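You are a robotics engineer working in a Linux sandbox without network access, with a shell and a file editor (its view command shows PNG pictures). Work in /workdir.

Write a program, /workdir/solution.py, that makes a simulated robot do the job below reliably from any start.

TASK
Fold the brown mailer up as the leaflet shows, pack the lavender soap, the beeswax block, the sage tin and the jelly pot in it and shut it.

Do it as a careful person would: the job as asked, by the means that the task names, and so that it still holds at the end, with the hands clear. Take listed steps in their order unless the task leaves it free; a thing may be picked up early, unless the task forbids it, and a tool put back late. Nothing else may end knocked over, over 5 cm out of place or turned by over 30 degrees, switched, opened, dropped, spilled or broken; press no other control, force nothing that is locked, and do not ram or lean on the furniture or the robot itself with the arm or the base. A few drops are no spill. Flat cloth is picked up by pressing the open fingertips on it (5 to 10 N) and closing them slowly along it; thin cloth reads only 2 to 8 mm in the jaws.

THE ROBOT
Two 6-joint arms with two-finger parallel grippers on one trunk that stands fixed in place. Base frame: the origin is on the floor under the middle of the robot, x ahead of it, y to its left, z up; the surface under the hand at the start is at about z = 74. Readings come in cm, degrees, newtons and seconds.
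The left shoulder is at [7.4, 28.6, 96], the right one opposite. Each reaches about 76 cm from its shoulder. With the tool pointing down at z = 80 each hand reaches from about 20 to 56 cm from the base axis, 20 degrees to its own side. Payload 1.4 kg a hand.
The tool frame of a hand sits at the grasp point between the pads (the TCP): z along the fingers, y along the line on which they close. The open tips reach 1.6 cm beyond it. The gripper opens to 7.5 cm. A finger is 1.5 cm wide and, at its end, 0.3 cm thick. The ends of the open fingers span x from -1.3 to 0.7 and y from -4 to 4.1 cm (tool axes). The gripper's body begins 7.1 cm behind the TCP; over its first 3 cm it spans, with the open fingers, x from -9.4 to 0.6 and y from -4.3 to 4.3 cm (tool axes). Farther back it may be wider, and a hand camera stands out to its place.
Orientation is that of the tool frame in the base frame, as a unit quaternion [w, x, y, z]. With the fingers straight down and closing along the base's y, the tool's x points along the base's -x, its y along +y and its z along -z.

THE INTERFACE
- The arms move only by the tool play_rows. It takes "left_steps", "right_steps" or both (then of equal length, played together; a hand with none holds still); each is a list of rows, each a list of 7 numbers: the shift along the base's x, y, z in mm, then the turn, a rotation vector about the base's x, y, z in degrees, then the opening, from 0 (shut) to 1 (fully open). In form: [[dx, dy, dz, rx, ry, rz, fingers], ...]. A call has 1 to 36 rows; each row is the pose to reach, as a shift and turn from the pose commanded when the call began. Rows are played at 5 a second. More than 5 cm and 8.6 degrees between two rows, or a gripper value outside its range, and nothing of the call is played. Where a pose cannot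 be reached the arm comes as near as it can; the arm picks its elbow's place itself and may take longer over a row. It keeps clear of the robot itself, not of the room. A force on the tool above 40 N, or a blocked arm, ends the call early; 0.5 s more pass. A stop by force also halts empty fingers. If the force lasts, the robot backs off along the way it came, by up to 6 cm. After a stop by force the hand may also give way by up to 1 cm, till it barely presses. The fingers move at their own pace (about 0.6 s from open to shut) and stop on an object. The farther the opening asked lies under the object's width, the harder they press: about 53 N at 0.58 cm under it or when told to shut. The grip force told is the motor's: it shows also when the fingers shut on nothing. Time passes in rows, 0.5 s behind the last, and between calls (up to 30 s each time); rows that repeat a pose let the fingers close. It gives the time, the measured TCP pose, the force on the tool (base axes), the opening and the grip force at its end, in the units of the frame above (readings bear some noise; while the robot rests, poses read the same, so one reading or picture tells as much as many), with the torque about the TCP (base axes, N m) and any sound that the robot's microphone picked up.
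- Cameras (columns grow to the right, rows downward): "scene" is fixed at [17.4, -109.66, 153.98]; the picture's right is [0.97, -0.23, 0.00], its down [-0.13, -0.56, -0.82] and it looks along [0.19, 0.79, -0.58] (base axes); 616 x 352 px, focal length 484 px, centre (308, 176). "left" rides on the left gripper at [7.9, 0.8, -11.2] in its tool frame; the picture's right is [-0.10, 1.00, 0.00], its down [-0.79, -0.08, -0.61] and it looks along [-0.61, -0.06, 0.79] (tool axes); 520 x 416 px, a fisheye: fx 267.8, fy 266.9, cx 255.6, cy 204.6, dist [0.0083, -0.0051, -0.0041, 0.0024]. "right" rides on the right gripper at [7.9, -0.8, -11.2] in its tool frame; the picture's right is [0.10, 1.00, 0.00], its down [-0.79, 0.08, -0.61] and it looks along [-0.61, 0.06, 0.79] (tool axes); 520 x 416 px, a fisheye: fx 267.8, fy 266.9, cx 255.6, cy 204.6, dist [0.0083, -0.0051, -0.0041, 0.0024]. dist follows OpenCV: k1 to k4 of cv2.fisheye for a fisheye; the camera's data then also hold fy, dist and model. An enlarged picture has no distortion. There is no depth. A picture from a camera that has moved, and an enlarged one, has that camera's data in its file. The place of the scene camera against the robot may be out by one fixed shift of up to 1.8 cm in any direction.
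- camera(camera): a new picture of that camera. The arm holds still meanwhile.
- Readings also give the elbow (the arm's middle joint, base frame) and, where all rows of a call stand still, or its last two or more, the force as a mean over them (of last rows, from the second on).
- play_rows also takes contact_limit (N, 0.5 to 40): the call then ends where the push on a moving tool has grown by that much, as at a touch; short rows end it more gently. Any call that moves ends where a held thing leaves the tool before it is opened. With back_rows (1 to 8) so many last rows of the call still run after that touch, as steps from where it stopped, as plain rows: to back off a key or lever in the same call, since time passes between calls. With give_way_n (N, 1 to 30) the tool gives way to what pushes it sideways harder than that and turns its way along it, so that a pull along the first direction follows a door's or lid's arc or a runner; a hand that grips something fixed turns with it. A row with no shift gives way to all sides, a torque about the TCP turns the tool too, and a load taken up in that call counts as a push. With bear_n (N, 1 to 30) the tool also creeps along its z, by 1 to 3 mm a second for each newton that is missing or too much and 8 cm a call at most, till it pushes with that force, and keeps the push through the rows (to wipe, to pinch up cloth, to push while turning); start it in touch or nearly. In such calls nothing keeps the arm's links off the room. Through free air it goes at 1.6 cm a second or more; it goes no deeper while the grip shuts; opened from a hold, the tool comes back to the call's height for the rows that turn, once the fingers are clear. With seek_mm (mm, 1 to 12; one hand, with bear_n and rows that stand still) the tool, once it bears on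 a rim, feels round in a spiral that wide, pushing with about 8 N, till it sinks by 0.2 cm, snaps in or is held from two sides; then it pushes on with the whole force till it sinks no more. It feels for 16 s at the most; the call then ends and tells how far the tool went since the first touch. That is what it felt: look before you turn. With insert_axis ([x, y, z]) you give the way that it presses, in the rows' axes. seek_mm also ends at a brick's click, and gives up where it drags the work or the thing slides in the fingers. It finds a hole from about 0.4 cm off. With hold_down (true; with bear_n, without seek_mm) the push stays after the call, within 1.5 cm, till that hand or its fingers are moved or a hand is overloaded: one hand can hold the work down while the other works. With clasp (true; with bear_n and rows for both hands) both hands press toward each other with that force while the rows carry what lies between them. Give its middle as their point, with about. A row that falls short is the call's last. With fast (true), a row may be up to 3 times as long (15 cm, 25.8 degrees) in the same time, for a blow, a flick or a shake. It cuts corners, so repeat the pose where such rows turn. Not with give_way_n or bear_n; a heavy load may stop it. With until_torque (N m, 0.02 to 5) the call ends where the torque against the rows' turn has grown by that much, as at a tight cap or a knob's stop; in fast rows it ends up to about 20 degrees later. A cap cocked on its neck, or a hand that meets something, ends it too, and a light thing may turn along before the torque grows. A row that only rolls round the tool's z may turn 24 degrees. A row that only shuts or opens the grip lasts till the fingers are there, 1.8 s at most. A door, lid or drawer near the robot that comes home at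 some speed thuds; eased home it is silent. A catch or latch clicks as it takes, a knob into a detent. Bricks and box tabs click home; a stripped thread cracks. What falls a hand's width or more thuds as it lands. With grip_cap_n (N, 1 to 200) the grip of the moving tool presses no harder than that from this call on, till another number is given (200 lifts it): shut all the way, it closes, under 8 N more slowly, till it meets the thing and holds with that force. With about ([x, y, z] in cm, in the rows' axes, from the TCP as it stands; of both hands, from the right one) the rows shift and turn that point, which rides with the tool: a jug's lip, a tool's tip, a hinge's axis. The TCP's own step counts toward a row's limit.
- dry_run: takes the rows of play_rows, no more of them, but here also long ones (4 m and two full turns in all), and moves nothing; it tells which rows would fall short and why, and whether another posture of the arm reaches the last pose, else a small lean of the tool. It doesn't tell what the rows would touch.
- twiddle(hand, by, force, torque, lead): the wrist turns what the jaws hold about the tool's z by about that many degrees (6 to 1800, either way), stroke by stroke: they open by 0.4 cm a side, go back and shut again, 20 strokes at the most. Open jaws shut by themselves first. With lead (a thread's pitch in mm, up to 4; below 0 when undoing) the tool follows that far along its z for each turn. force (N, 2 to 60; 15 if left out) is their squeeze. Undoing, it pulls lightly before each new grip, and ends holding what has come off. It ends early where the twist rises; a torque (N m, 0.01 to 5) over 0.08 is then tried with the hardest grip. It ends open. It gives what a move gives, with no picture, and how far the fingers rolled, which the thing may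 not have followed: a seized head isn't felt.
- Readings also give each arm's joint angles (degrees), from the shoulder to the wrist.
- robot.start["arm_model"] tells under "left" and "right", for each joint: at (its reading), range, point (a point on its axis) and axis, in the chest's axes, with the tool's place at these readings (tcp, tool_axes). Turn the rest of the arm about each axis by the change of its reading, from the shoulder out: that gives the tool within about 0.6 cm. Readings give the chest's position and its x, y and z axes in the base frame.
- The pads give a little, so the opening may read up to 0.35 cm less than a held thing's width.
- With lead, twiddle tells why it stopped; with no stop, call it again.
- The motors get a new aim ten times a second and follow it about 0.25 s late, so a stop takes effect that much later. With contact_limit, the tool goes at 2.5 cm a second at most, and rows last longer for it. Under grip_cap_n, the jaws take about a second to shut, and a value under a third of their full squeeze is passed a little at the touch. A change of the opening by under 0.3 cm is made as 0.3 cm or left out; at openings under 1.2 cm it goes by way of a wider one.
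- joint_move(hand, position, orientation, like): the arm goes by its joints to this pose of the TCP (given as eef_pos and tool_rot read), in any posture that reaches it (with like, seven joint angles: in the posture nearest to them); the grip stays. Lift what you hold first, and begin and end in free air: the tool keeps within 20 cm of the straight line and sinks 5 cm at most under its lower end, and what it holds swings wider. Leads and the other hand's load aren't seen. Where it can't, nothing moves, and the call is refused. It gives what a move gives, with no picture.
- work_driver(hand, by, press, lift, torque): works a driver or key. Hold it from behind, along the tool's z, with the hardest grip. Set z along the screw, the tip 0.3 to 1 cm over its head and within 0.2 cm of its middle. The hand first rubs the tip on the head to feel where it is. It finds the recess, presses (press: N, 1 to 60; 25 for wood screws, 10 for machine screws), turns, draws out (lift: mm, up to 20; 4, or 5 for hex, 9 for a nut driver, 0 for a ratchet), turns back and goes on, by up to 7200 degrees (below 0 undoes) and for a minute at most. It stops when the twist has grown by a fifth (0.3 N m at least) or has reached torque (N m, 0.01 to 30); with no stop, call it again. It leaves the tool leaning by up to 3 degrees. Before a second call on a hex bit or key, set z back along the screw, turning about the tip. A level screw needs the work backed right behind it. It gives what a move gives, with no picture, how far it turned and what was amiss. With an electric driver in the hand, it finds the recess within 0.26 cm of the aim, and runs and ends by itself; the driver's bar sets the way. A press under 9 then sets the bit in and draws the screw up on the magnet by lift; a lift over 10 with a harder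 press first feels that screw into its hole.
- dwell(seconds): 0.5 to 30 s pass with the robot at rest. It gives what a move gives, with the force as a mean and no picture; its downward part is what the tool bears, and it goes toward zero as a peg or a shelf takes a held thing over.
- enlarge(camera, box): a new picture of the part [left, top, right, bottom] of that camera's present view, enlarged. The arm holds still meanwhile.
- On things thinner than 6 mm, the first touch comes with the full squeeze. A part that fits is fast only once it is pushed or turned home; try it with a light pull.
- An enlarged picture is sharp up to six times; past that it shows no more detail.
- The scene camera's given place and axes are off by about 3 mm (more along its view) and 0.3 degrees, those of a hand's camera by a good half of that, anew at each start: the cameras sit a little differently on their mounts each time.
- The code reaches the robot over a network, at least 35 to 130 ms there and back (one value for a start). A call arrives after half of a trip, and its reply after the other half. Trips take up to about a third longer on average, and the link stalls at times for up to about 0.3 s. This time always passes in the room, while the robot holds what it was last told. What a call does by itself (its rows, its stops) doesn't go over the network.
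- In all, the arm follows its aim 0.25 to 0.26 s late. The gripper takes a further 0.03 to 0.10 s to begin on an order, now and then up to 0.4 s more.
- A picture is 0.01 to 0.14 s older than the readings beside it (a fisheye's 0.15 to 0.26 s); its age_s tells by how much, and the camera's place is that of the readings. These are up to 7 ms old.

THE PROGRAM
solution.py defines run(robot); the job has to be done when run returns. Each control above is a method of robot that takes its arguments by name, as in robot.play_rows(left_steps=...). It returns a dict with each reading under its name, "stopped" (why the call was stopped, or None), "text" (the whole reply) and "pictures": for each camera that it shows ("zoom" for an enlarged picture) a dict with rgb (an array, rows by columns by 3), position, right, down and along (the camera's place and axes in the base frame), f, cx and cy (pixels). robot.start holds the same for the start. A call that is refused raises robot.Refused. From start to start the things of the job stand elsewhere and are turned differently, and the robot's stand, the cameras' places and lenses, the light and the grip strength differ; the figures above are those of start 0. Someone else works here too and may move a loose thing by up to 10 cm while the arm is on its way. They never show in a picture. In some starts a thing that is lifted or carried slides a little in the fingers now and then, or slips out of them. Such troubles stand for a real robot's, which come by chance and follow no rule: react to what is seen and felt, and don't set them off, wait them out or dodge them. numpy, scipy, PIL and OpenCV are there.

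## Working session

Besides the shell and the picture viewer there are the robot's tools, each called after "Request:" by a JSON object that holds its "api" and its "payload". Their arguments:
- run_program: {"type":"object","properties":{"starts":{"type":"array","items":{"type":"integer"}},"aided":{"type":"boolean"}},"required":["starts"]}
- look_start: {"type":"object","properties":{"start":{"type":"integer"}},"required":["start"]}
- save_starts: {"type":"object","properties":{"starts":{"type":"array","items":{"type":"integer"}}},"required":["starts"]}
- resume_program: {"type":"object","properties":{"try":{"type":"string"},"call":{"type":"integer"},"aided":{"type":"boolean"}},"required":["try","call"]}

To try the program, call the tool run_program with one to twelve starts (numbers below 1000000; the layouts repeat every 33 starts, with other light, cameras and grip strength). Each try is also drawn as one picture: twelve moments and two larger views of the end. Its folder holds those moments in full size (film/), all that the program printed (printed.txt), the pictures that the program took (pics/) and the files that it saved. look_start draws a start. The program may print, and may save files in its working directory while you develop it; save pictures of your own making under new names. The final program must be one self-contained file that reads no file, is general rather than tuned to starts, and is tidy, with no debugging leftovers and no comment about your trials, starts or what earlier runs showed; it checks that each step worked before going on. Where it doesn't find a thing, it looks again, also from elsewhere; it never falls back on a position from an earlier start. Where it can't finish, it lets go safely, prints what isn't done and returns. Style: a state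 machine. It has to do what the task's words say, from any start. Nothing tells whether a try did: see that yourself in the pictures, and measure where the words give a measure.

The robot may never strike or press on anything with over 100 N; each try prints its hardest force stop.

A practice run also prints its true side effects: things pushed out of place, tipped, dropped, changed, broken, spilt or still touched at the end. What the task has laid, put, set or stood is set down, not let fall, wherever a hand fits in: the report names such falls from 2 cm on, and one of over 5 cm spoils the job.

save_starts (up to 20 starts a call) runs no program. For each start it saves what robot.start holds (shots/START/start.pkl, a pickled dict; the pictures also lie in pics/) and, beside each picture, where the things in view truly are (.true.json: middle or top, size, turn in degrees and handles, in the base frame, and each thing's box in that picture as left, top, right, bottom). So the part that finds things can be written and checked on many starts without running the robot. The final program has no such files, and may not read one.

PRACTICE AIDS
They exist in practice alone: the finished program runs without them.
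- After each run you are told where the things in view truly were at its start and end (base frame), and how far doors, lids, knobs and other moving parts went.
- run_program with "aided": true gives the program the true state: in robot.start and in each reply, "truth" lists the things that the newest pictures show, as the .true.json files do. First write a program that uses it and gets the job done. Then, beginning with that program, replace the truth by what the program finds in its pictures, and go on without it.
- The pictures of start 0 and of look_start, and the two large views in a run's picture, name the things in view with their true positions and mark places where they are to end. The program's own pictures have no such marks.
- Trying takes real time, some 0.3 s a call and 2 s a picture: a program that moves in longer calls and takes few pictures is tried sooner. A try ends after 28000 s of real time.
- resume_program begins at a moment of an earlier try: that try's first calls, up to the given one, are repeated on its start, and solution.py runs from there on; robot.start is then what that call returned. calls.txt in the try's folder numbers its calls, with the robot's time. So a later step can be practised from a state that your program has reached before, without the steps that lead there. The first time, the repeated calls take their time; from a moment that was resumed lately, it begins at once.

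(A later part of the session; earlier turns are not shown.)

```bash
cd /workdir/dev; cat src/i_hands.py
```

```text
# ---------------------------------------------------------------- holding, pushing and pinching card

SUFFIX = {'left': 'L', 'right': 'R'}
MOMENT = dict(front=31, back=31, lid=28, tuck=26, frontear=9, backear=9, wing=17, outer=20)
ELASTIC, KEPT = 14.0, 0.66
UPRIGHT = ATTITUDES[ATTITUDES[:, 2, 2] < -0.7]
SIDELONG = {side: np.array([hand(0 * Z, slanting(ahead, -lean * SIGN[side]), heading(back))[:3, :3]
                            for ahead in range(-20, 51, 10) for lean in (57, 62) for back in (160, 180, 200)]) for side in SIDES}
FLOOR_HALF = np.array([6.15, 9.83])
FLOOR_SPOTS = [(u, v, CARD) for u in (-2.5, 0, 2.5) for v in (-6, -3, 0, 3, 6)]


def crease_of(angles, name):
    T = panel_poses(angles)[name]
    return apply(T, PANELS[name][1]), T[:3, :3] @ PANELS[name][2]


def spot_on(angles, panel, spot, sense=1):
    """A point on a panel's outer face, and the direction of the push that folds it; with sense -1 the inner face."""
    T = panel_poses(angles)[panel]
    return apply(T, [*spot, CARD * (sense < 0)]), sense * T[:3, 2]


def lever(angles, crease, point, towards):
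    origin, axis = crease_of(angles, crease)
    return np.cross(point - origin, towards) @ axis


def tipping(spots, force, way):
    """For each spot that is held down with this force: a cost that grows as a push comes near to tipping or turning the mailer."""
    point, push = apply(way.T, TIP * Z), way.push
    load = force + 1.0 - push[2]
    centre = (force * spots[:, :2] - push[2] * point[:2] + push[:2] * (point[2] - 0.6 * spots[:, 2:])) / load
    turning = np.abs(np.cross(point - spots, push * (1, 1, 0))[:, 2]) / (5 * load)
    margin = (FLOOR_HALF - np.abs(centre)) / np.clip(FLOOR_HALF - np.abs(spots[:, :2]), 0.1, 3.5)
    return penalty(margin.min(axis=1)) * (point[2] > 2) + turning ** 2


def pinching(spots, directions):
    """Poses (flat blank's frame) that pinch the card at these spots, the fingers pointing in these directions."""
    return np.array([hand(np.r_[spot, CARD / 2] + TIP * heading(a), heading(a), heading(a + b))
                     for spot in spots for a in directions for b in (90, -90)])


def stages(first, last, step):
    return np.linspace(first, last, 2 + int(abs(last - first) / step))


def rest_of(most):
    """The angle to which a crease springs back after it was held for a while at this one."""
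    return KEPT * max(most - ELASTIC, 0)


class Touch:
    """A spot on a panel for one hand's shut fingertips to push, and the spots where the other hand may hold the mailer.
    A sidelong finger comes in from the side, under the lid's wing."""

    def __init__(self, side, panel, spot, holds, sidelong=False):
        self.side, self.panel, self.spot, self.holds, self.sidelong = side, panel, spot, holds, sidelong
        self.attitudes = SIDELONG[side] if sidelong else ATTITUDES
        self.spare = ('wing' + SUFFIX[side], 'lid', 'backear' + SUFFIX[side]) if sidelong else ()
        self.sense = 1

    def at(self, angles):
        return spot_on(angles, self.panel, self.spot, self.sense)

    def entry(self, T):
        return shifted(T, (0, (17.5 - abs(self.spot[1])) * SIGN[self.side], 0.6)) if self.sidelong else drawn_back(T, 4.0)


class Hands(Lookout):
    """One hand holds the mailer down while the other pushes or turns a panel. Poses are in the mailer's frame."""

    def __init__(self, robot):
        super().__init__(robot)
        self.holder, self.locked = None, set()
        self.most, self.extra = dict.fromkeys(NAMES, 0.0), dict.fromkeys(NAMES, 0.0)

    def insist(self, crease):
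        """Has the next attempt at a crease go some degrees farther."""
        self.extra[crease] = min(self.extra[crease] + 6, 12)

    def approach(self, course):
        if course.cost >= AWKWARD:
            raise NoRoom(f'the {course.side} hand finds no room')
        self.bring(course.side, course.ways[0])
        self.settle([course.side])
        self.belief.nudged(0.15, 0.5)
        self.watch(course.side)

    def free_first(self):
        return sorted(SIDES, key=lambda side: side == self.holder)

    def side_spots(self, side):
        """Where the mailer can be held at one side: on the top of the finished wall, or on its flap while that lies flat."""
        if side in self.locked:
            return [(u, 9.55 * SIGN[side], 6.6) for u in (-3, -1, 1, 3)]
        flat = self.belief.angles['outer' + SUFFIX[side]] < 8
        return [(u, v * SIGN[side], CARD) for u in (-3, -1.5, 0, 1.2) for v in (13, 14.3)] if flat else FLOOR_SPOTS

    def plan_hold(self, course, spots, force):
        """How the other hand can press on one of these spots, clear of a course; no stations if it does so already."""
        side = OTHER[course.side]
        surroundings = dict(others=self.swept(course), cloud=self.wake(course))

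        def unsteady(places):
            places = np.array(places)
            on_floor = (np.abs(places[:, :2]) < FLOOR_HALF).all(axis=1)
            on_flap = (np.abs(places[:, 0]) < FLOOR_HALF[0]) & (places[:, 2] < 2) & ~on_floor
            return on_floor * np.max([tipping(places, force, way) for way in course.ways], axis=0) + on_flap * (places[:, 0] / 4) ** 2

        if self.holder == side and cdist([self.tip(side)], spots).min() < 2.2:
            cost = self.awkwardness(side, Station([self.meant(side)], push=-force * Z, dislike=unsteady([self.tip(side)])), **surroundings)[0]
            if cost < 1.2:
                return Course(side, [], [], cost)
        poses = np.vstack([touching(np.array(spot), -Z, UPRIGHT) for spot in spots])
        dislike = 3 * (1 + poses[:, 2, 2]) + np.repeat(unsteady(spots), len(UPRIGHT))
        stations = [Station(poses, push=-force * Z, dislike=dislike), Station(shifted(poses, 3 * Z))]
        return self.plan_rigid(side, stations, **surroundings)

    def touch_down(self, side, T):
        """Lowers the shut fingertips from just above a pose till they rest on the card."""
        self.go({side: shifted(T, 0.7 * Z)}, speed=1.0)
        self.settle([side], 0.15, 2)
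        self.go({side: [shifted(T, -0.4 * Z), Way(shifted(T, -0.2 * Z), None, -4 * Z)]}, speed=0.7)

    def bear_down(self, side, force):
        self.go({side: Way(self.here(side), None, -force * Z)})
        self.holder = side
        self.busy.add(side)
        self.check_hold()

    def hold(self, course, force, lying=True):
        """Presses the mailer on the table; lying tells whether it lies flat there already."""
        if course.cost >= AWKWARD:
            raise NoRoom(f'the {course.side} hand finds no place to hold the mailer')
        if course.stations:
            down, above = course.ways
            self.let_go()
            self.bring(course.side, above)
            if lying:
                self.watch(course.side)
            self.touch_down(course.side, down.T)
            if lying:
                self.felt(course.side, TABLE + apply(down.T, TIP * Z)[2] - np.abs(down.T[2, :2]) @ (0.6, 0.3))
            self.bear_down(course.side, force)

    def check_hold(self):
        side = self.holder
        if side and self.meant(side)[2, 3] - self.here(side)[2, 3] > 1.5:
            raise Trouble(f'the {side} hand slid off the mailer')

    def let_go(self):
        if self.holder:
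            side, self.holder = self.holder, None
            self.busy.discard(side)
            self.go({side: [self.here(side), shifted(self.here(side), 3 * Z)]}, speed=1.2)

    def choose(self, options, force):
        """Of several (planner of a course, spots to hold), the course and the hold that both hands can do best."""
        plans = []
        for planner, spots in options:
            course = planner()
            if course.cost < AWKWARD:
                plans.append((course, self.plan_hold(course, spots, force)))
                if max(part.cost for part in plans[-1]) < 1.0:
                    break
        if not plans:
            raise NoRoom('the hands find no room')
        return min(plans, key=lambda plan: max(part.cost for part in plan))

    def prepare(self, options, force=18):
        course, hold = self.choose(options, force)
        self.hold(hold, force)
        self.approach(course)
        return course

    def shove(self, side, path, speed=1.0):
        """One hand pushes along its ways while the holder leans against the level part of the push."""
        paths = {side: path}
        if self.holder:
            T, down = self.meant(self.holder), self.arms[self.holder].push[2]
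            paths[self.holder] = [Way(T, None, (*(-0.6 * way.push[:2]), down)) for way in path]
        if not self.go(paths, speed=speed):
            raise Trouble(f'the {side} hand was stopped')
        self.check_hold()

    def spring(self, crease, angle, sense=1):
        """The moment (N cm) with which a crease resists at this angle."""
        full = MOMENT[crease.rstrip('LR')]
        if sense < 0:
            return full * np.clip((self.belief.angles[crease] - 10 - angle) / 40, 0, 1)
        most = max(angle, self.most[crease])
        return full * np.clip((angle - rest_of(most)) / max(most - rest_of(most), 13), 0, 1)

    def creased(self, crease, angle, held=False):
        """Notes how far a crease was bent; gives the angle at which it should come to rest."""
        self.most[crease] = max(self.most[crease], angle - 2 - (0 if held else 0.12 * angle))
        return min(rest_of(self.most[crease]), angle)

    def loaded(self, touch, folds):
        """Fold angles and force as a touch holds the first of these folds; the other creases give."""
        angles, crease = {**self.belief.angles, **folds}, next(iter(folds))
        point, towards = touch.at(angles)
        force = self.spring(crease, angles[crease], touch.sense) / abs(lever(angles, crease, point, towards))
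        locked = min(angles['innerL'], angles['innerR']) > 75
        for name in np.array(NAMES)[ANCESTORS[NAMES.index(touch.panel)]]:
            if name not in folds:
                stiffness = 13 if locked and name == 'back' else MOMENT[name.rstrip('LR')] / 11
                angles[name] += np.clip(force * lever(angles, name, point, towards) / stiffness, -11, 11)
        return angles, force

    def finger_station(self, touch, folds, off=0.0, attitudes=None):
        """A fingertip on its spot, or off cm before it."""
        attitudes = touch.attitudes if attitudes is None else attitudes
        angles, force = ({**self.belief.angles, **folds}, 0) if off else self.loaded(touch, folds)
        point, towards = touch.at(angles)
        point = np.maximum(point - off * towards, (-np.inf, -np.inf, 1.1))
        facing = attitudes[:, :, 2] @ towards
        dislike = (0.15 + 0.04 * force) * np.sqrt(np.maximum(1 - facing ** 2, 0)) + (0.6 if touch.sidelong else 2.5) * np.maximum(0.15 - facing, 0)
        return Station(touching(point, towards, attitudes), 0, force * towards, angles, touch.spare, dislike)

    def plan_push(self, touch, crease, angles, off):
        """A fingertip's course through these angles of a crease."""
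        before = self.finger_station(touch, {crease: angles[0]}, off)
        stations = [Station(touch.entry(before.poses), folds=before.folds), before] + [self.finger_station(touch, {crease: a}) for a in angles]
        course = self.plan_supple(touch.side, stations)
        course.touch = touch
        return course

    def reached(self, touch, crease, angle):
        """The angle to which the fingertip, as it reads, has pushed a crease that should be at this one."""
        angles = self.loaded(touch, {crease: angle})[0]
        point, towards = touch.at(angles)
        origin, axis = crease_of(angles, crease)
        contact = self.tip(touch.side) + np.abs(towards @ self.here(touch.side)[:3, :2]) @ (0.6, 0.3) * towards
        return angle + angle_about(axis, point - origin, contact - origin)

    def bend(self, crease, touches, to, dwell=0, off=1.2, force=18):
        """Pushes a crease round to an angle by one of these touches; gives the hand that did."""
        sense = np.sign(to - self.belief.angles[crease])

        def start():
            return self.belief.angles[crease] - sense * min(1.5 * self.belief.doubts[crease], 10)

        angles = stages(start(), to, 24)
        for touch in touches:
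            touch.sense = sense
        course = self.prepare([(partial(self.plan_push, touch, crease, angles, off), touch.holds) for touch in touches], force)
        side, touch, first = course.side, course.touch, start()

        def way(angle, off=0.0):
            k = np.interp(sense * angle, sense * angles, range(len(angles)))
            i = min(int(k), len(angles) - 2)
            attitude = blend(course.ways[i + 2].T, course.ways[i + 3].T, k - i)[None, :3, :3]
            return self.finger_station(touch, {crease: angle}, off, attitude).way(0)

        self.go({side: self.finger_station(touch, {crease: first}, off, course.ways[1].T[None, :3, :3]).way(0)}, speed=1.0)
        self.shove(side, [way(a) for a in stages(first, to, 12)])
        aim = to
        for _ in range(3):
            got = self.reached(touch, crease, to)
            if sense * (to - got) < 3:
                break
            aim += np.clip(1.2 * (to - got), -12, 12)
            self.shove(side, [way(aim)])
        if dwell:
            self.robot.dwell(seconds=dwell)
        if sense > 0:
            rest = self.creased(crease, got, dwell > 0)
        else:
            rest = got + 0.45 * max(first - 16 - got, 0)
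            self.most[crease] = min(self.most[crease], ELASTIC + (rest + 16) / KEPT)
        self.shove(side, [way(a) for a in stages(to, rest - 3 * sense, 12)[1:]] + [way(rest - 3 * sense, off)], speed=1.2)
        self.reach_for(side, touch.entry(self.meant(side)))
        self.belief.expect(crease, rest, 7)
        self.belief.nudged(0.3, 1)
        return side

    def plan_twist(self, side, panel, spots, directions, steps, places=None):
        """A pinch on a panel that can stay as it is through these changes of the folds, with the mailer at these places."""
        wall = panel.startswith('outer')
        spare = [name for name in NAMES if name[-1] == panel[-1] and 'wing' not in name] if wall else [panel]
        grips, angles = shifted(pinching(spots, directions), 0.35 * wall * Z), self.belief.angles
        places = places or [None] * len(steps)
        first, last = panel_poses(angles)[panel] @ grips, panel_poses({**angles, **steps[-1]})[panel] @ grips
        stations = ([Station(drawn_back(first, 5.5), 3.0), Station(first, 3.0, spare=spare)]
                    + [Station(panel_poses({**angles, **folds})[panel] @ grips, CARD, folds=folds, spare=spare, place=place)
                       for folds, place in zip(steps, places)]
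                    + [Station(drawn_back(last, 4.0), 2.0, folds=steps[-1], spare=spare, place=places[-1])])
        course = self.plan_rigid(side, stations)
        course.panel, course.pinch = panel, grips[course.picks[0]]
        return course

    def twist(self, course, steps):
        self.go({course.side: [panel_poses({**self.belief.angles, **folds})[course.panel] @ course.pinch for folds in steps]}, speed=1.2)

    def seize(self, course):
        self.twist(course, [{}])
        self.settle([course.side], 0.2)
        self.grip(course.side, 0)
        self.busy.add(course.side)

    def release(self, side):
        self.grip(side, 2.0)
        self.busy.discard(side)
        self.reach_for(side, drawn_back(self.meant(side), 7.5))
```

```bash
cd /workdir/dev; cat src/j_fold.py
```

```text
# ---------------------------------------------------------------- the folds of the mailer

BENCH = flat_pose(40.7, 0, 0)
STRADDLES = [(v, tilt, back) for v in (0, 1.5) for tilt in (0, -10) for back in (1, -1)]


def flap_of(side):
    return [name + SUFFIX[side] for name in ('outer', 'top', 'inner')]


class Folder(Hands):
    """The ways in which the hands get at each fold."""

    # card that lies flat on the table

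    def plan_flick(self, side, names, edge, marks):
        """An open finger's pad on the cut edge of the last of these panels. marks: (folds, push inwards, push upwards, sink)."""
        s = SIGN[side]
        stances = [(lean, ahead, back) for lean in (10, 15) for ahead in (0, 8, 16, 24) for back in (-1, 1)]
        dislike = np.array([(lean - 10) / 20 + (ahead / 20) ** 2 for lean, ahead, _ in stances])

        def station(folds, inwards, upwards, shift):
            tip = apply(panel_poses({**self.belief.angles, **folds})[names[-1]], (edge[0], s * edge[1], 0.05)) + shift
            poses = [pad(tip, slanting(ahead, -lean * s), back * X, -s * Y, 3.0) for lean, ahead, back in stances]
            return Station(poses, 3.0, (0, -s * inwards, upwards), folds, names, dislike)

        flat = dict.fromkeys(names, 0.0)
        return self.plan_rigid(side, [station(flat, 0, 0, (0, 0.9 * s, 1.5)), station(flat, 0, 0, 0)]
                               + [station(dict(zip(names, folds)), inwards, upwards, -sink * Z) for folds, inwards, upwards, sink in marks])

    def flick(self, side, planner):
        """Sets a pad on the table beside a cut edge, slides it against the edge and lifts that by friction."""
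        course = self.prepare([(partial(planner, side), FLOOR_SPOTS)], 28)
        inwards, T = -SIGN[side] * Y, course.ways[1].T
        self.go({side: shifted(T, -0.9 * inwards - 0.5 * Z)}, speed=0.5)
        self.go({side: Way(shifted(T, -0.9 * inwards), None, -6 * Z)}, leading=0)
        self.felt(side, TABLE)
        for down in (4, 2, 0, -2):
            self.go({side: Way(T, None, 4 * inwards - down * Z)}, speed=0.5, leading=0)
            if (self.here(side)[:3, 3] - T[:3, 3]) @ inwards > 0:
                break
        if down < 4:
            self.go({side: [Way(T, None, 2 * inwards - 6 * Z), Way(T, None, 4 * inwards - 4 * Z)]}, speed=0.5, leading=0)
        self.go({side: course.ways[2:]}, speed=0.9, ramp=4, leading=0)
        self.belief.nudged(0.2, 0.7)

    def plan_ear_flick(self, side):
        return self.plan_flick(side, ['backear' + SUFFIX[side]], (8.9, 15.2), [([8], 4, 3.5, 0), ([25], 3.6, 2.3, 0), ([46], 2.7, 1.1, 0)])

    def plan_flap_flick(self, side):
        return self.plan_flick(side, flap_of(side), (-0.5, 22.87), [
            ((3, 2, 2), 4, 4, 0), ((10, 6, 6), 4, 4, 0), ((25, 8, 8), 4, 3, 0), ((40, 8, 8), 3.5, 2, 0.2), ((55, 8, 8), 3, 1, 0.6),
            ((70, 8, 8), 2.5, 0, 1), ((80, 8, 8), 2.5, 0, 1.4), ((60, 5, 5), 1, 0, 1.4), ((35, 2, 2), 0, 0, 1), ((30, 2, 2), 0, 0, -3)])

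    def flick_ear(self, side):
        self.flick(side, self.plan_ear_flick)
        self.go({side: [self.here(side), shifted(self.here(side), 4 * SIGN[side] * Y)]}, speed=1.2)
        self.belief.expect('backear' + SUFFIX[side], 12, 7)

    def raise_flap(self, side):
        names = flap_of(side)
        self.flick(side, self.plan_flap_flick)
        self.belief.expect(names[0], 40, 10)
        self.belief.loosen(names[1:], 2.5)

    def plan_pry(self, side):
        """The lower of the open fingers slides in under the raised back ear and on under the back wall, and lifts that by its edge."""
        s = SIGN[side]
        stances = [(lean, yaw, roll) for lean in (64, 60) for yaw in (8, 15, 22, 29, 36) for roll in (0.75, 0.5, 0.25, 0)]
        dislike = np.array([(64 - lean) / 20 + ((yaw - 15) / 20) ** 2 + (0.75 - roll) ** 2 for lean, yaw, roll in stances])
        spare = ('back', 'lid', 'backear' + SUFFIX[side], 'wing' + SUFFIX[side])

        def station(v, z, angle=0, force=0):
            tip, wall, poses = np.array([11.1, v * s, z]), panel_poses({'back': angle})['back'], []
            for lean, yaw, roll in stances:
                along = leaning(-90 * s, lean) + np.tan(np.radians(yaw)) * X
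                edge = tip + along * (9.5 - v) * s / along[1]
                T = about(edge, -Y, roll * angle) @ pad(tip, along, -X, Z, 5.0)
                poses.append(shifted(T, apply(wall, edge * (1, 1, 0)) - edge + z * Z) if angle else T)
            return Station(poses, 5.0, force * (wall[:3, 2] - 0.25 * s * Y), {'back': angle}, spare, dislike)

        sliding = (18, 3), (16.5, 0.7), (15.3, 0.2), (14, 0.2), (11, 0.4), (9.8, 0.7), (6.6, 0.7)
        lifting = (7, 1.0, 25, 6), (7, 1.5 + self.extra['back'] / 12, 40, 7)
        leaving = (7.5, 0.3, 22), (12, 2), (17.5, 2)
        return self.plan_rigid(side, [station(*mark) for mark in sliding + lifting + leaving])

    def pry(self, side):
        far_ear = [(u, -v * SIGN[side], CARD) for u in (8.5, 10) for v in (11, 12.5)]
        course = self.prepare([(partial(self.plan_pry, side), far_ear)])
        self.go({side: course.ways[1]}, speed=1.2)
        self.settle([side])
        self.watch(side)
        self.busy.add(side)
        self.go({side: course.ways[2:7]}, speed=0.6)
        self.go({side: self.here(side)}, leading=0)
        self.belief.loosen(['backear' + SUFFIX[side]], 8)
        self.belief.nudged(0.5, 2)
        self.hold(self.plan_hold(course, FLOOR_SPOTS, 28), 28, lying=False)
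        self.belief.expect('back', self.creased('back', 42), 8)
        extra = 1.0
        for way in course.ways[7:9]:
            for _ in range(3):
                self.shove(side, [Way(way.T, None, extra * way.push)], speed=0.7)
                lag = apply(way.T, TIP * Z)[2] - self.tip(side)[2]
                extra = np.clip(extra + 0.35 * lag, 0.3, 1.6)
                if lag < 0.35:
                    break
        self.robot.dwell(seconds=5)
        self.shove(side, course.ways[9:])
        self.busy.discard(side)
        self.insist('back')
        self.belief.nudged(0.7, 3)

    def plan_haul(self, side, places):
        s, steps = SIGN[side], [{}] * len(places)
        if side in self.locked:
            return self.plan_twist(side, 'outer' + SUFFIX[side], [(u, 15.2 * s) for u in (-2, 0)], s * np.arange(270, 320, 7), steps, places)
        return self.plan_twist(side, 'wing' + SUFFIX[side], [(19.8, 12.4 * s), (17.8, 12.2 * s)], s * np.arange(200, 290, 7), steps, places)

    def haul(self, goal):
        """Pinches a wing of the raised lid, or a finished side wall, and takes the mailer to a place on the table."""
        self.let_go()
        places = [blend(self.belief.box, goal, s) for s in (0.33, 0.67, 1)]
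        course = min((self.plan_haul(side, places) for side in SIDES), key=lambda course: course.cost)
        side = course.side
        self.retire(OTHER[side])
        self.approach(course)
        self.seize(course)
        T = self.here(side)
        self.move({side: [shifted(place @ T, 0.5 * Z) for place in [self.belief.box] + places] + [goal @ T]}, speed=1.2)
        self.settle([side], 0.3)
        self.belief.box = goal
        self.belief.forget_place(1.0, 3.0)
        self.belief.loosen(['back', course.panel], 2.5)
        self.release(side)
        self.watch(side)
        self.inspect(side, 'back')

    def scoop_front(self, side):
        """The other hand lifts the mailer by a wing and lowers its front wall on a finger of this one, which then raises it."""
        s, other, box = SIGN[side], OTHER[side], self.belief.box

        def scoop(tip, lean=43, width=OPEN, push=(0, 0, 0)):
            return Way(pad(tip, leaning(-15 * s, lean), heading(75 * s), X, width), width, push)

        def raising(angle):
            point, towards = spot_on({'front': angle}, 'front', (-11.15, 6.5 * s))
            if angle < 47:
                point = spot_on({'front': angle}, 'front', (-12.38, 6.5 * s))[0] + np.interp(angle, (20, 47), (3, 1.23)) * leaning(0, 43)
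                towards = unit(towards + 0.4 * X)
            return scoop(point, np.interp(angle, (60, 140), (43, 48)), np.interp(angle, (25, 50), (6, 2.4)), self.spring('front', angle) / 4.7 * towards)

        self.let_go()
        self.bring(side, scoop((-15.5, 6.5 * s, 3.5), 40))
        self.settle([side])
        self.watch(side)
        self.go({side: scoop((-15, 6.5 * s, 1.5), 40)}, speed=1.0)
        self.busy.add(side)
        tilt = np.clip(self.belief.angles['back'] - 77, 0, 12)
        low = about((FLOOR_HALF[0], 0, 0), Y, tilt)
        high = shifted(low, (5.2 + 18.5 * np.sin(np.radians(15 - tilt))) * Z)
        course = self.plan_haul(other, [box @ high, box @ low])
        self.approach(course)
        self.seize(course)
        T = self.here(other)
        self.go({other: high @ T}, speed=1.0)
        self.go({side: scoop((-9.2, 6.5 * s, 1.5))}, speed=0.8)
        self.settle([side], 0.2, 2)
        self.go({other: low @ T}, speed=0.8)
        self.release(other)
        T = hand((0.8, -3.8 * s, CARD + 0.25), slanting(3, 21 * s), heading(-110 * s))
        self.cloud = np.vstack([self.cloud, self.mailer(place=box @ about((FLOOR_HALF[0], 0, 0), Y, 13))])
        self.belief.expect('front', 45, 10)
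        self.bring(other, Way(shifted(T, 4 * Z), 0))
        self.mind()
        self.settle([other], 0.3)
        self.go({other: T}, speed=0.7)
        self.go({other: Way(T, None, -12 * Z)}, speed=0.7)
        self.bear_down(other, 28)
        self.shove(side, [raising(a) for a in (40, 50, 60, 75, 90, 105, 115)], speed=0.8)
        rest = self.creased('front', 108)
        self.shove(side, [raising(a) for a in (95, 75, 55)])
        self.reach_for(side, shifted(self.meant(side), (-2.5, 0, 3)))
        self.busy.discard(side)
        self.belief.expect('front', rest, 10)
        self.belief.loosen(['back', course.panel], 7)
        self.belief.nudged(1.0, 3)
        self.let_go()

    # the side walls

    def plan_roll(self, side):
        """The inner finger leads the flap over the ears; the outer one then comes down outside, and the two squeeze."""
        s, (outer, top, inner) = SIGN[side], flap_of(side)
        first, stations = self.belief.angles[outer], []
        for raised, rolled, lean, width, force, reach in (
                (first - 14, 4, 35, 0, 0, 8), (first - 8, 4, 35, 0, 0, 4.3), (60, 8, 32, 0, 1.5, 4.3), (88, 18, 28, 0, 3, 4.3),
                (90, 35, 22, 0, 4, 4.3), (90, 55, 15, 0, 4.5, 4.3), (90, 72, 8, 3, 5, 4.3), (90, 88, 0, 6.8, 5, 4.3),
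                (90, 105, 0, 6.2, 4, 4.3), (90, 120, 0, 5, 4, 4.3), (90, 135, 0, 4.1, 4, 4.3), (90, 150, 0, 3.1, 4, 4.3),
                (90, 165, 0, 2.1, 2, 4.3), (90, 180, 0, 0.9, 0, 4.3)):
            folds = {outer: raised, top: min(0.75 * rolled, 90), inner: rolled - min(0.75 * rolled, 90)}
            T = panel_poses(folds)[inner]
            push = force * (T[:3, 2] - s * T[:3, 1] * np.interp(raised + rolled, (150, 200), (0.4, 0)))
            poses = [pad(apply(T, (u, s * (16.81 + reach), -0.15)), slanting(ahead, -lean * s), -X, s * Y, width)
                     for u in (-1.5, -0.5, 0.5) for ahead in (16, 22, 28, 34, 40)]
            stations.append(Station(poses, width, push, folds, (outer, top, inner, 'frontear' + SUFFIX[side], 'backear' + SUFFIX[side])))
        return self.plan_rigid(side, stations)

    def roll(self, side):
        """Rolls a side wall over the ears, squeezes it and drags its tabs down; tells whether they clicked."""
        course = self.prepare([(partial(self.plan_roll, side), FLOOR_SPOTS)])
        self.shove(side, course.ways[1:], speed=0.8)
        self.busy.add(side)
        self.grip(side, 0)
        clicked = 'click' in self.reply['text']
        for push in (0, 12, 18, 24):
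            if not clicked:
                self.go({side: Way(course.ways[-1].T, 0, -push * Z)}, speed=0.8, hold=5, grip_cap_n=9)
                clicked = 'click' in self.reply['text']
        self.go({side: course.ways[-1].T})
        self.grip(side, 3.0)
        self.go({side: shifted(self.meant(side), 7.5 * Z)}, speed=1.5, grip_cap_n=200)
        self.busy.discard(side)
        for name in flap_of(side):
            self.belief.expect(name, 90, 2.5)
        return clicked

    def press_home(self, side):
        """Presses on the top of a rolled wall; tells whether its tabs clicked."""
        poses = touching(np.array([0.7, 9.35 * SIGN[side], 6.7]), -Z, UPRIGHT)
        course = self.plan_rigid(side, [Station(shifted(poses, 2 * Z), dislike=3 * (1 + poses[:, 2, 2])), Station(poses, push=-19 * Z)],
                                 others=self.balls(OTHER[side]))
        above, down = course.ways
        self.approach(course)
        self.go({side: [down.T, down]}, speed=0.7, hold=2)
        clicked = 'click' in self.reply['text']
        self.go({side: [down.T, above]})
        return clicked

    # the lid

    def turn_wing(self, side, to=120):
        """Pinches a wing of the lid and turns it in."""
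        s, wing = SIGN[side], 'wing' + SUFFIX[side]
        first = self.belief.angles[wing]
        steps = [{wing: a} for a in stages(first, to, 30)[1:]] + [{wing: 0.6 * to}]
        course = self.prepare([(partial(self.plan_twist, side, wing, [(20.3, 12.4 * s)], s * np.arange(220, 280, 10), steps),
                                self.side_spots(OTHER[side]))])
        self.seize(course)
        self.twist(course, [{wing: a} for a in stages(first, to, 12)])
        self.robot.dwell(seconds=5)
        self.twist(course, [{wing: a} for a in stages(to, 0.6 * to, 12)])
        self.release(side)
        self.belief.expect(wing, self.creased(wing, to), 9)
        self.belief.nudged(0.3, 1)

    def plan_tuck(self, side, to):
        lid = 80 - self.belief.angles['back']
        steps = [{'lid': lid, 'tuck': a} for a in (to / 3, to * 2 / 3, to)] + [{'tuck': 0.55 * to}]
        course = self.plan_twist(side, 'tuck', [(27.6, 5.0 * SIGN[side])], SIGN[side] * np.arange(180, 260, 10), steps)
        course.lid, course.to = lid, to
        return course

    def turn_tuck(self):
        """Pinches the tuck flap and turns it towards the tray; gives the hand that did."""
        course = self.prepare([(partial(self.plan_tuck, side, to), self.side_spots(OTHER[side])) for to in (90, 80) for side in self.free_first()])
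        first, lid, to = self.belief.angles, course.lid, course.to
        self.seize(course)
        self.twist(course, [{'lid': first['lid'] + min(2 * s, 1) * (lid - first['lid']), 'tuck': first['tuck'] + s * (to - first['tuck'])}
                            for s in np.linspace(0, 1, 8)])
        self.robot.dwell(seconds=15)
        self.twist(course, [{'lid': lid, 'tuck': 0.8 * to}, {'tuck': 0.55 * to}])
        self.release(course.side)
        self.belief.expect('tuck', self.creased('tuck', to, True), 6)
        self.belief.loosen(['lid'], 3)
        return course.side

    def straddling(self, side, lid, tuck, lean=None, slack=0.0, off=0.0):
        """Open fingers across the ridge between lid and tuck flap: one on the flap, the other slack cm above the lid."""
        folds = {'lid': lid, 'tuck': tuck}
        angles = {**self.belief.angles, **folds}
        (low, inwards), (high, downwards) = spot_on(angles, 'tuck', (28.3, 0)), spot_on(angles, 'lid', (21.0, 0))
        levers = np.array([[lever(angles, crease, low, axis) for axis in (X, Z)] for crease in folds])
        push = np.linalg.solve(levers, [self.spring(crease, angle) for crease, angle in folds.items()]) @ (X, Z)
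        if not slack:
            push = leaning(0, 28) * min(self.spring('lid', lid) / lever(angles, 'lid', (low + high) / 2, leaning(0, 28)), 8)
        lean = angles['back'] + lid + tuck / 2 - 180 if lean is None else lean
        width = min(((low - high) @ downwards + slack) / (turn(Y, -lean)[:, 0] @ -downwards), OPEN)
        poses = [pad(low + off * Z + v * SIGN[side] * Y, turn(Y, -lean) @ turn(X, tilt * SIGN[side]) @ -Z, back * Y, X, width)
                 for v, tilt, back in STRADDLES]
        return Station(poses, width, push * (not off), folds, ('lid', 'tuck'))

    def lid_pressing(self, side, lid, lean, width, force):
        folds = {'lid': lid, 'tuck': 180 - lid}
        high = spot_on({**self.belief.angles, **folds}, 'lid', (21.0, 0))[0]
        poses = [pad(high + v * SIGN[side] * Y, turn(Y, -lean) @ turn(X, tilt * SIGN[side]) @ -Z, back * Y, -X, width) for v, tilt, back in STRADDLES]
        return Station(poses, width, -force * Z, folds, ('lid', 'tuck'))

    def plan_shut(self, side):
        lid, tuck = self.belief.angles['lid'], self.belief.angles['tuck']
        lean = np.interp(lid, (0, 35), (20, 4))
        before = [self.straddling(side, lid, tuck, lean, 1.5, off) for off in (4.0, 1.0)]
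        folding = [self.straddling(side, lid + s ** 0.7 * (30 - lid), tuck + s * (118 - tuck), lean + s * (3 - lean), min(1.5, 5.5 - 5 * s))
                   for s in np.linspace(0, 1, 7)]
        lowering = [self.straddling(side, a, 118 + 0.12 * (a - 32)) for a in (32, 41, 50, 58, 64, 70)]
        pressing = [self.lid_pressing(side, *mark) for mark in ((72, 24, 4.2, 4), (75, 8, 5.5, 5), (83, 0, 6, 6), (92, 0, 6, 9))]
        return self.plan_rigid(side, before + folding + lowering + pressing + [self.lid_pressing(side, 72, 0, 6, 0)])

    def shut_lid(self):
        """One open hand folds the tuck flap under, leads it in behind the front wall and presses the lid home."""
        self.let_go()
        course = min((self.plan_shut(side) for side in SIDES), key=lambda course: course.cost)
        self.approach(course)
        side, path = course.side, [station.way(course.picks[0]) for station in self.plan_shut(course.side).stations]
        self.go({side: path[1]}, speed=1.2)
        for way in path[2:-1]:
            self.shove(side, [way], speed=0.6)
        self.robot.dwell(seconds=25)
        self.shove(side, [Way(path[-2].T), path[-1]], speed=0.6)
        for name in ('lid', 'tuck', 'wingL', 'wingR'):
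            self.belief.expect(name, 90, 2)
        self.belief.nudged(1.0, 3)
        return side
```

```bash
cd /workdir/dev; cat lg.py; cat x_r.py; cat b.sh s.sh; python3 lg.py 081_start12 92 118 left | cut -c1-220
```

```text
from lib import *
import sys,re
L=load_log('/workdir/runs/'+sys.argv[1]); a,b=map(int,sys.argv[2:4]); h=sys.argv[4]
for e in L:
    if a<=e['n']<=b and e['name']!='camera':
        r=e['r']; st=e['kw'].get(h+'_steps')
        print(e['n'],e['name'],st and (len(st),np.round(st[-1][:6]).astype(int).tolist()),r.get(h+'_eef_pos'),np.round(r.get(h+'_joint angles',[])).astype(int).tolist(),r.get('stopped') or '',*[l[:200] for l in r['text'].split('\n') if not re.match(r'(left|right)_|time|chest',l)])
import traceback
SHORT = lambda k: k.replace('frontear', 'fe').replace('backear', 'be').replace('outer', 'o').replace('inner', 'i').replace('wing', 'w').replace('top', 't')
TRUE, TOLD = {}, {}
_add = Log.add
def add(s, name, kw, r):
    _add(s, name, kw, r)
    for t in r.get('truth', []): TRUE[t['name']] = t
Log.add = add
def summary(b):
    m, a = truth_of({'truth': list(TRUE.values())}); out = []; B = b.belief
    if m:
        p = (*m['centre'][:2], wrap(m['yaw'] + 90), m['tilt'])
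        if np.abs(np.subtract(p, TOLD.get('box', (0,) * 4)) * (1, 1, .3, .3)).max() > .8: TOLD['box'] = p; out.append('BOX %.1f %.1f %d' % p[:3] + (' t%d' % p[3]) * (p[3] > 1))
        e = np.r_[B.box[:2, 3] - p[:2], wrap(yaw_of(B.box) - p[2])]
        if np.abs(e * (1, 1, .4)).max() > 1.5: out.append('boxerr%s' % e)
    for k, v in B.angles.items():
        t = a.get(k, v)
        if abs(t - TOLD.get(k, 0)) > 4 or abs(t - v) > 5: TOLD[k] = t; out.append('%s %d' % (SHORT(k), round(t)) + ('(b%d)' % round(v)) * int(abs(t - v) > 3))
    for g in b.things:
        t = TRUE.get(g.name); k = g.name.split()[1]
        if t and g.pose is not None:
            e = np.r_[g.pose[:2, 3] - t['centre'][:2], 0 if g.round else wrap(yaw_of(g.pose) - t['yaw'], 180) / 10]; p = (*t['centre'], t['tilt'] / 10, *e)
            if np.abs(np.subtract(p, TOLD.setdefault(k, (*p[:4], 0, 0, 0)))).max() > 2:
                TOLD[k] = p; c = apply(inverse(flat_pose(*m['centre'][:2], m['yaw'] + 90)), t['centre']) if m else np.zeros(3) + 99
                out.append('%s %s' % (k.upper(), 'in%s' % c if abs(c[:2]).max() < 10 else np.array(t['centre'])) + (' t%d' % t['tilt']) * (t['tilt'] > 2) + (' err%s' % e) * int(np.abs(e).max() > 1.5))
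    return re.sub(r' +', ' ', ' '.join(out)).replace('[ ', '[').replace(' ]', ']')
DID = []; FAILS = []; DONE = []
def noted(name):
    f = getattr(Job, name)
    def w(self, *a, **k):
        DID.append(name + ''.join(':' + (x[0] if x in SIDES else SHORT(x)) for x in a[:1] if isinstance(x, str))); r = f(self, *a, **k)
        if isinstance(r, bool): DID[-1] += '=%d' % r
        return r
    setattr(Job, name, w)
for _n in 'flick_ear pry bend haul scoop_front raise_flap roll press_home turn_wing turn_tuck shut_lid'.split(): noted(_n)
class Stop(Exception): pass
STOP = globals().get('STOP')
def staged(name):
    f = getattr(Job, name)
    def w(self):
        if name != 'recover':
            self.state = name; save_state(self, str(self.robot.n))
            if name == STOP: raise Stop()
        n = self.robot.n; DID.clear()
        try: r = f(self)
        except Exception as e:
            brief('#%d %s' % (n, name), *DID, '!! #%d' % self.robot.n, type(e).__name__[:3], str(e)[:110], '@', '<'.join([x.name for x in traceback.extract_tb(e.__traceback__) if x.name != 'w'][:0:-1]), '|', summary(self))
            FAILS.append(self.state)
            if FAILS.count(self.state) >= (5 if self.state in ('clear', 'pack') else 3) and isinstance(e, Trouble): raise Stop()
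            raise
        if self.robot.n > n: brief('#%d %s' % (n, name), *DID, '|', summary(self)); DONE.append(tuple(DID))
        if DID and DONE[-3 - ('flick_ear' in DID[0] or 'raise_flap' in DID[0]):].count(tuple(DID)) >= 3 + ('flick_ear' in DID[0] or 'raise_flap' in DID[0]) + (name == 'back_wall' and 'bend' in DID[0]): raise Stop()
        if DID and DONE[-5:].count(tuple(DID)) == 5: raise Stop()
        return r
    setattr(Job, name, w)
for _n in list(TRIES) + ['recover']: staged(_n)
def run(robot):
    t = time.time()
    if 'STATE' in globals():
        b = resume(robot, Job); first = b.state; b.survey = lambda: first
        for x in b.robot.last.get('truth', []): TRUE[x['name']] = x
        summary(b)
    else: b = Job(Log(robot))
    try: b.work()
    except Stop: pass
    brief('END #%d cpu %.0f real %.0f' % (b.robot.n, time.process_time(), time.time() - t))
#!/bin/bash
# brief of the newest (or given) run: b.sh [run] [tail]
n=${1:-$(ls /workdir/runs | sed "s/_.*//" | sort -n | tail -1)}; n=$(printf %03d $((10#$n)))
for d in $(ls -d /workdir/runs/${n}_* | sort -V); do echo "== ${d##*/}"; cat $d/brief.txt 2>/dev/null | tail -n ${2:-60} | cut -c1-260; grep -A12 Traceback $d/printed.txt | tail -n 6; done
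#!/bin/bash
# detailed trace: s.sh run start from to
awk -v a=$3 -v b=$4 '{ if (match($0,/#[0-9]+/)) n=substr($0,RSTART+1,RLENGTH-1)+0; if (n>=a && n<=b && $1!="STATE") print }' /workdir/runs/$(printf %03d $((10#$1)))_start$2/say.txt | cut -c1-${5:-200} | head -70
93 play_rows (14, [64, -83, 78, -18, -12, -2]) [27.82, 3.95, 78.95] [44, 20, 0, 131, 8, 69, -43]  left joints allow a turn about the tool's z of: [70.0, -170.0]
94 play_rows None [27.64, 4.14, 78.87] [44, 20, 0, 131, 8, 69, -43]  right joints allow a turn about the tool's z of: [170.0, -80.0]
95 play_rows (6, [-38, 10, -12, 27, 4, 21]) [24.34, 4.43, 78.94] [56, 28, 0, 115, 33, 89, -16]  left joints allow a turn about the tool's z of: [40.0, -140.0]
97 play_rows (3, [-6, 8, -27, 1, 0, 1]) [23.95, 5.0, 76.56] [56, 32, 0, 116, 29, 90, -14]  left joints allow a turn about the tool's z of: [40.0, -140.0]
98 play_rows (4, [-1, 1, -9, 0, 1, -1]) [24.06, 4.87, 76.03] [56, 33, 0, 116, 28, 90, -14]  left joints allow a turn about the tool's z of: [30.0, -20.0]
99 play_rows (9, [-9, 8, -22, 1, 2, 2]) [24.02, 4.88, 75.86] [56, 33, 0, 116, 28, 90, -14]  left joints allow a turn about the tool's z of: [30.0, -10.0]
100 play_rows None [24.02, 4.88, 75.86] [56, 33, 0, 116, 28, 90, -14]  right joints allow a turn about the tool's z of: [120.0, -110.0]
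101 play_rows None [24.02, 4.88, 75.86] [56, 33, 0, 116, 28, 90, -13]  right joints allow a turn about the tool's z of: [120.0, -110.0]
102 play_rows None [24.02, 4.88, 75.86] [56, 33, 0, 116, 28, 90, -13]  right joints allow a turn about the tool's z of: [120.0, -110.0]
103 play_rows None [24.02, 4.88, 75.86] [56, 33, 0, 116, 28, 90, -13]  right joints allow a turn about the tool's z of: [120.0, -110.0]
105 play_rows None [24.02, 4.92, 75.86] [56, 33, 0, 117, 28, 90, -13]  right joints allow a turn about the tool's z of: [110.0, -130.0]
106 play_rows (20, [6, 2, 0, 1, -1, 0]) [24.08, 4.98, 75.86] [56, 33, 0, 117, 28, 90, -13]  left joints allow a turn about the tool's z of: [30.0, -20.0] right joints allow a turn about the tool's z of: [140.0, -100.0]
107 dwell None [24.08, 4.98, 75.86] [56, 33, 0, 117, 28, 90, -13] 
108 play_rows (14, [-6, -2, 0, -1, 1, 0]) [23.98, 4.9, 75.86] [56, 33, 0, 117, 28, 90, -13]  left joints allow a turn about the tool's z of: [30.0, -10.0] right joints allow a turn about the tool's z of: [130.0, -110.0]
109 play_rows None [24.08, 4.93, 76.09] [56, 33, 0, 116, 28, 90, -13] stopped in row 5 (right hand): the arm was blocked; the commanded pose is now the measured one right joints allow a turn about the tool's z of: [140.0
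110 joint_move None [24.08, 4.93, 76.1] [56, 33, 0, 116, 28, 90, -13]  stops so far: 1
112 play_rows None [24.08, 4.93, 76.11] [56, 33, 0, 116, 28, 90, -13]  right joints allow a turn about the tool's z of: [210.0, -30.0] stops so far: 1
114 play_rows (13, [18, -15, 70, -2, -4, 1]) [25.46, 3.65, 81.85] [56, 26, 0, 111, 38, 92, -13]  left joints allow a turn about the tool's z of: [110.0, -140.0] stops so far: 1
115 play_rows None [25.33, 3.83, 81.86] [56, 26, 0, 111, 38, 92, -13]  right joints allow a turn about the tool's z of: [170.0, -80.0] stops so far: 1
116 play_rows (27, [97, 184, 22, -75, 19, 33]) [35.7, 22.1, 85.32] [-15, 30, 0, 123, 34, 15, -45]  left joints allow a turn about the tool's z of: [70.0, -180.0] stops so far: 1
117 play_rows (1, [1, 4, -5, 0, 1, 0]) [35.3, 22.13, 84.58] [-15, 32, 0, 122, 36, 15, -48]  left joints allow a turn about the tool's z of: [70.0, -180.0] stops so far: 1
118 play_rows (1, [-1, 1, -2, 1, 0, 0]) [35.29, 22.16, 84.55] [-15, 33, 0, 122, 38, 15, -49]  left joints allow a turn about the tool's z of: [70.0, -180.0] stops so far: 1
```

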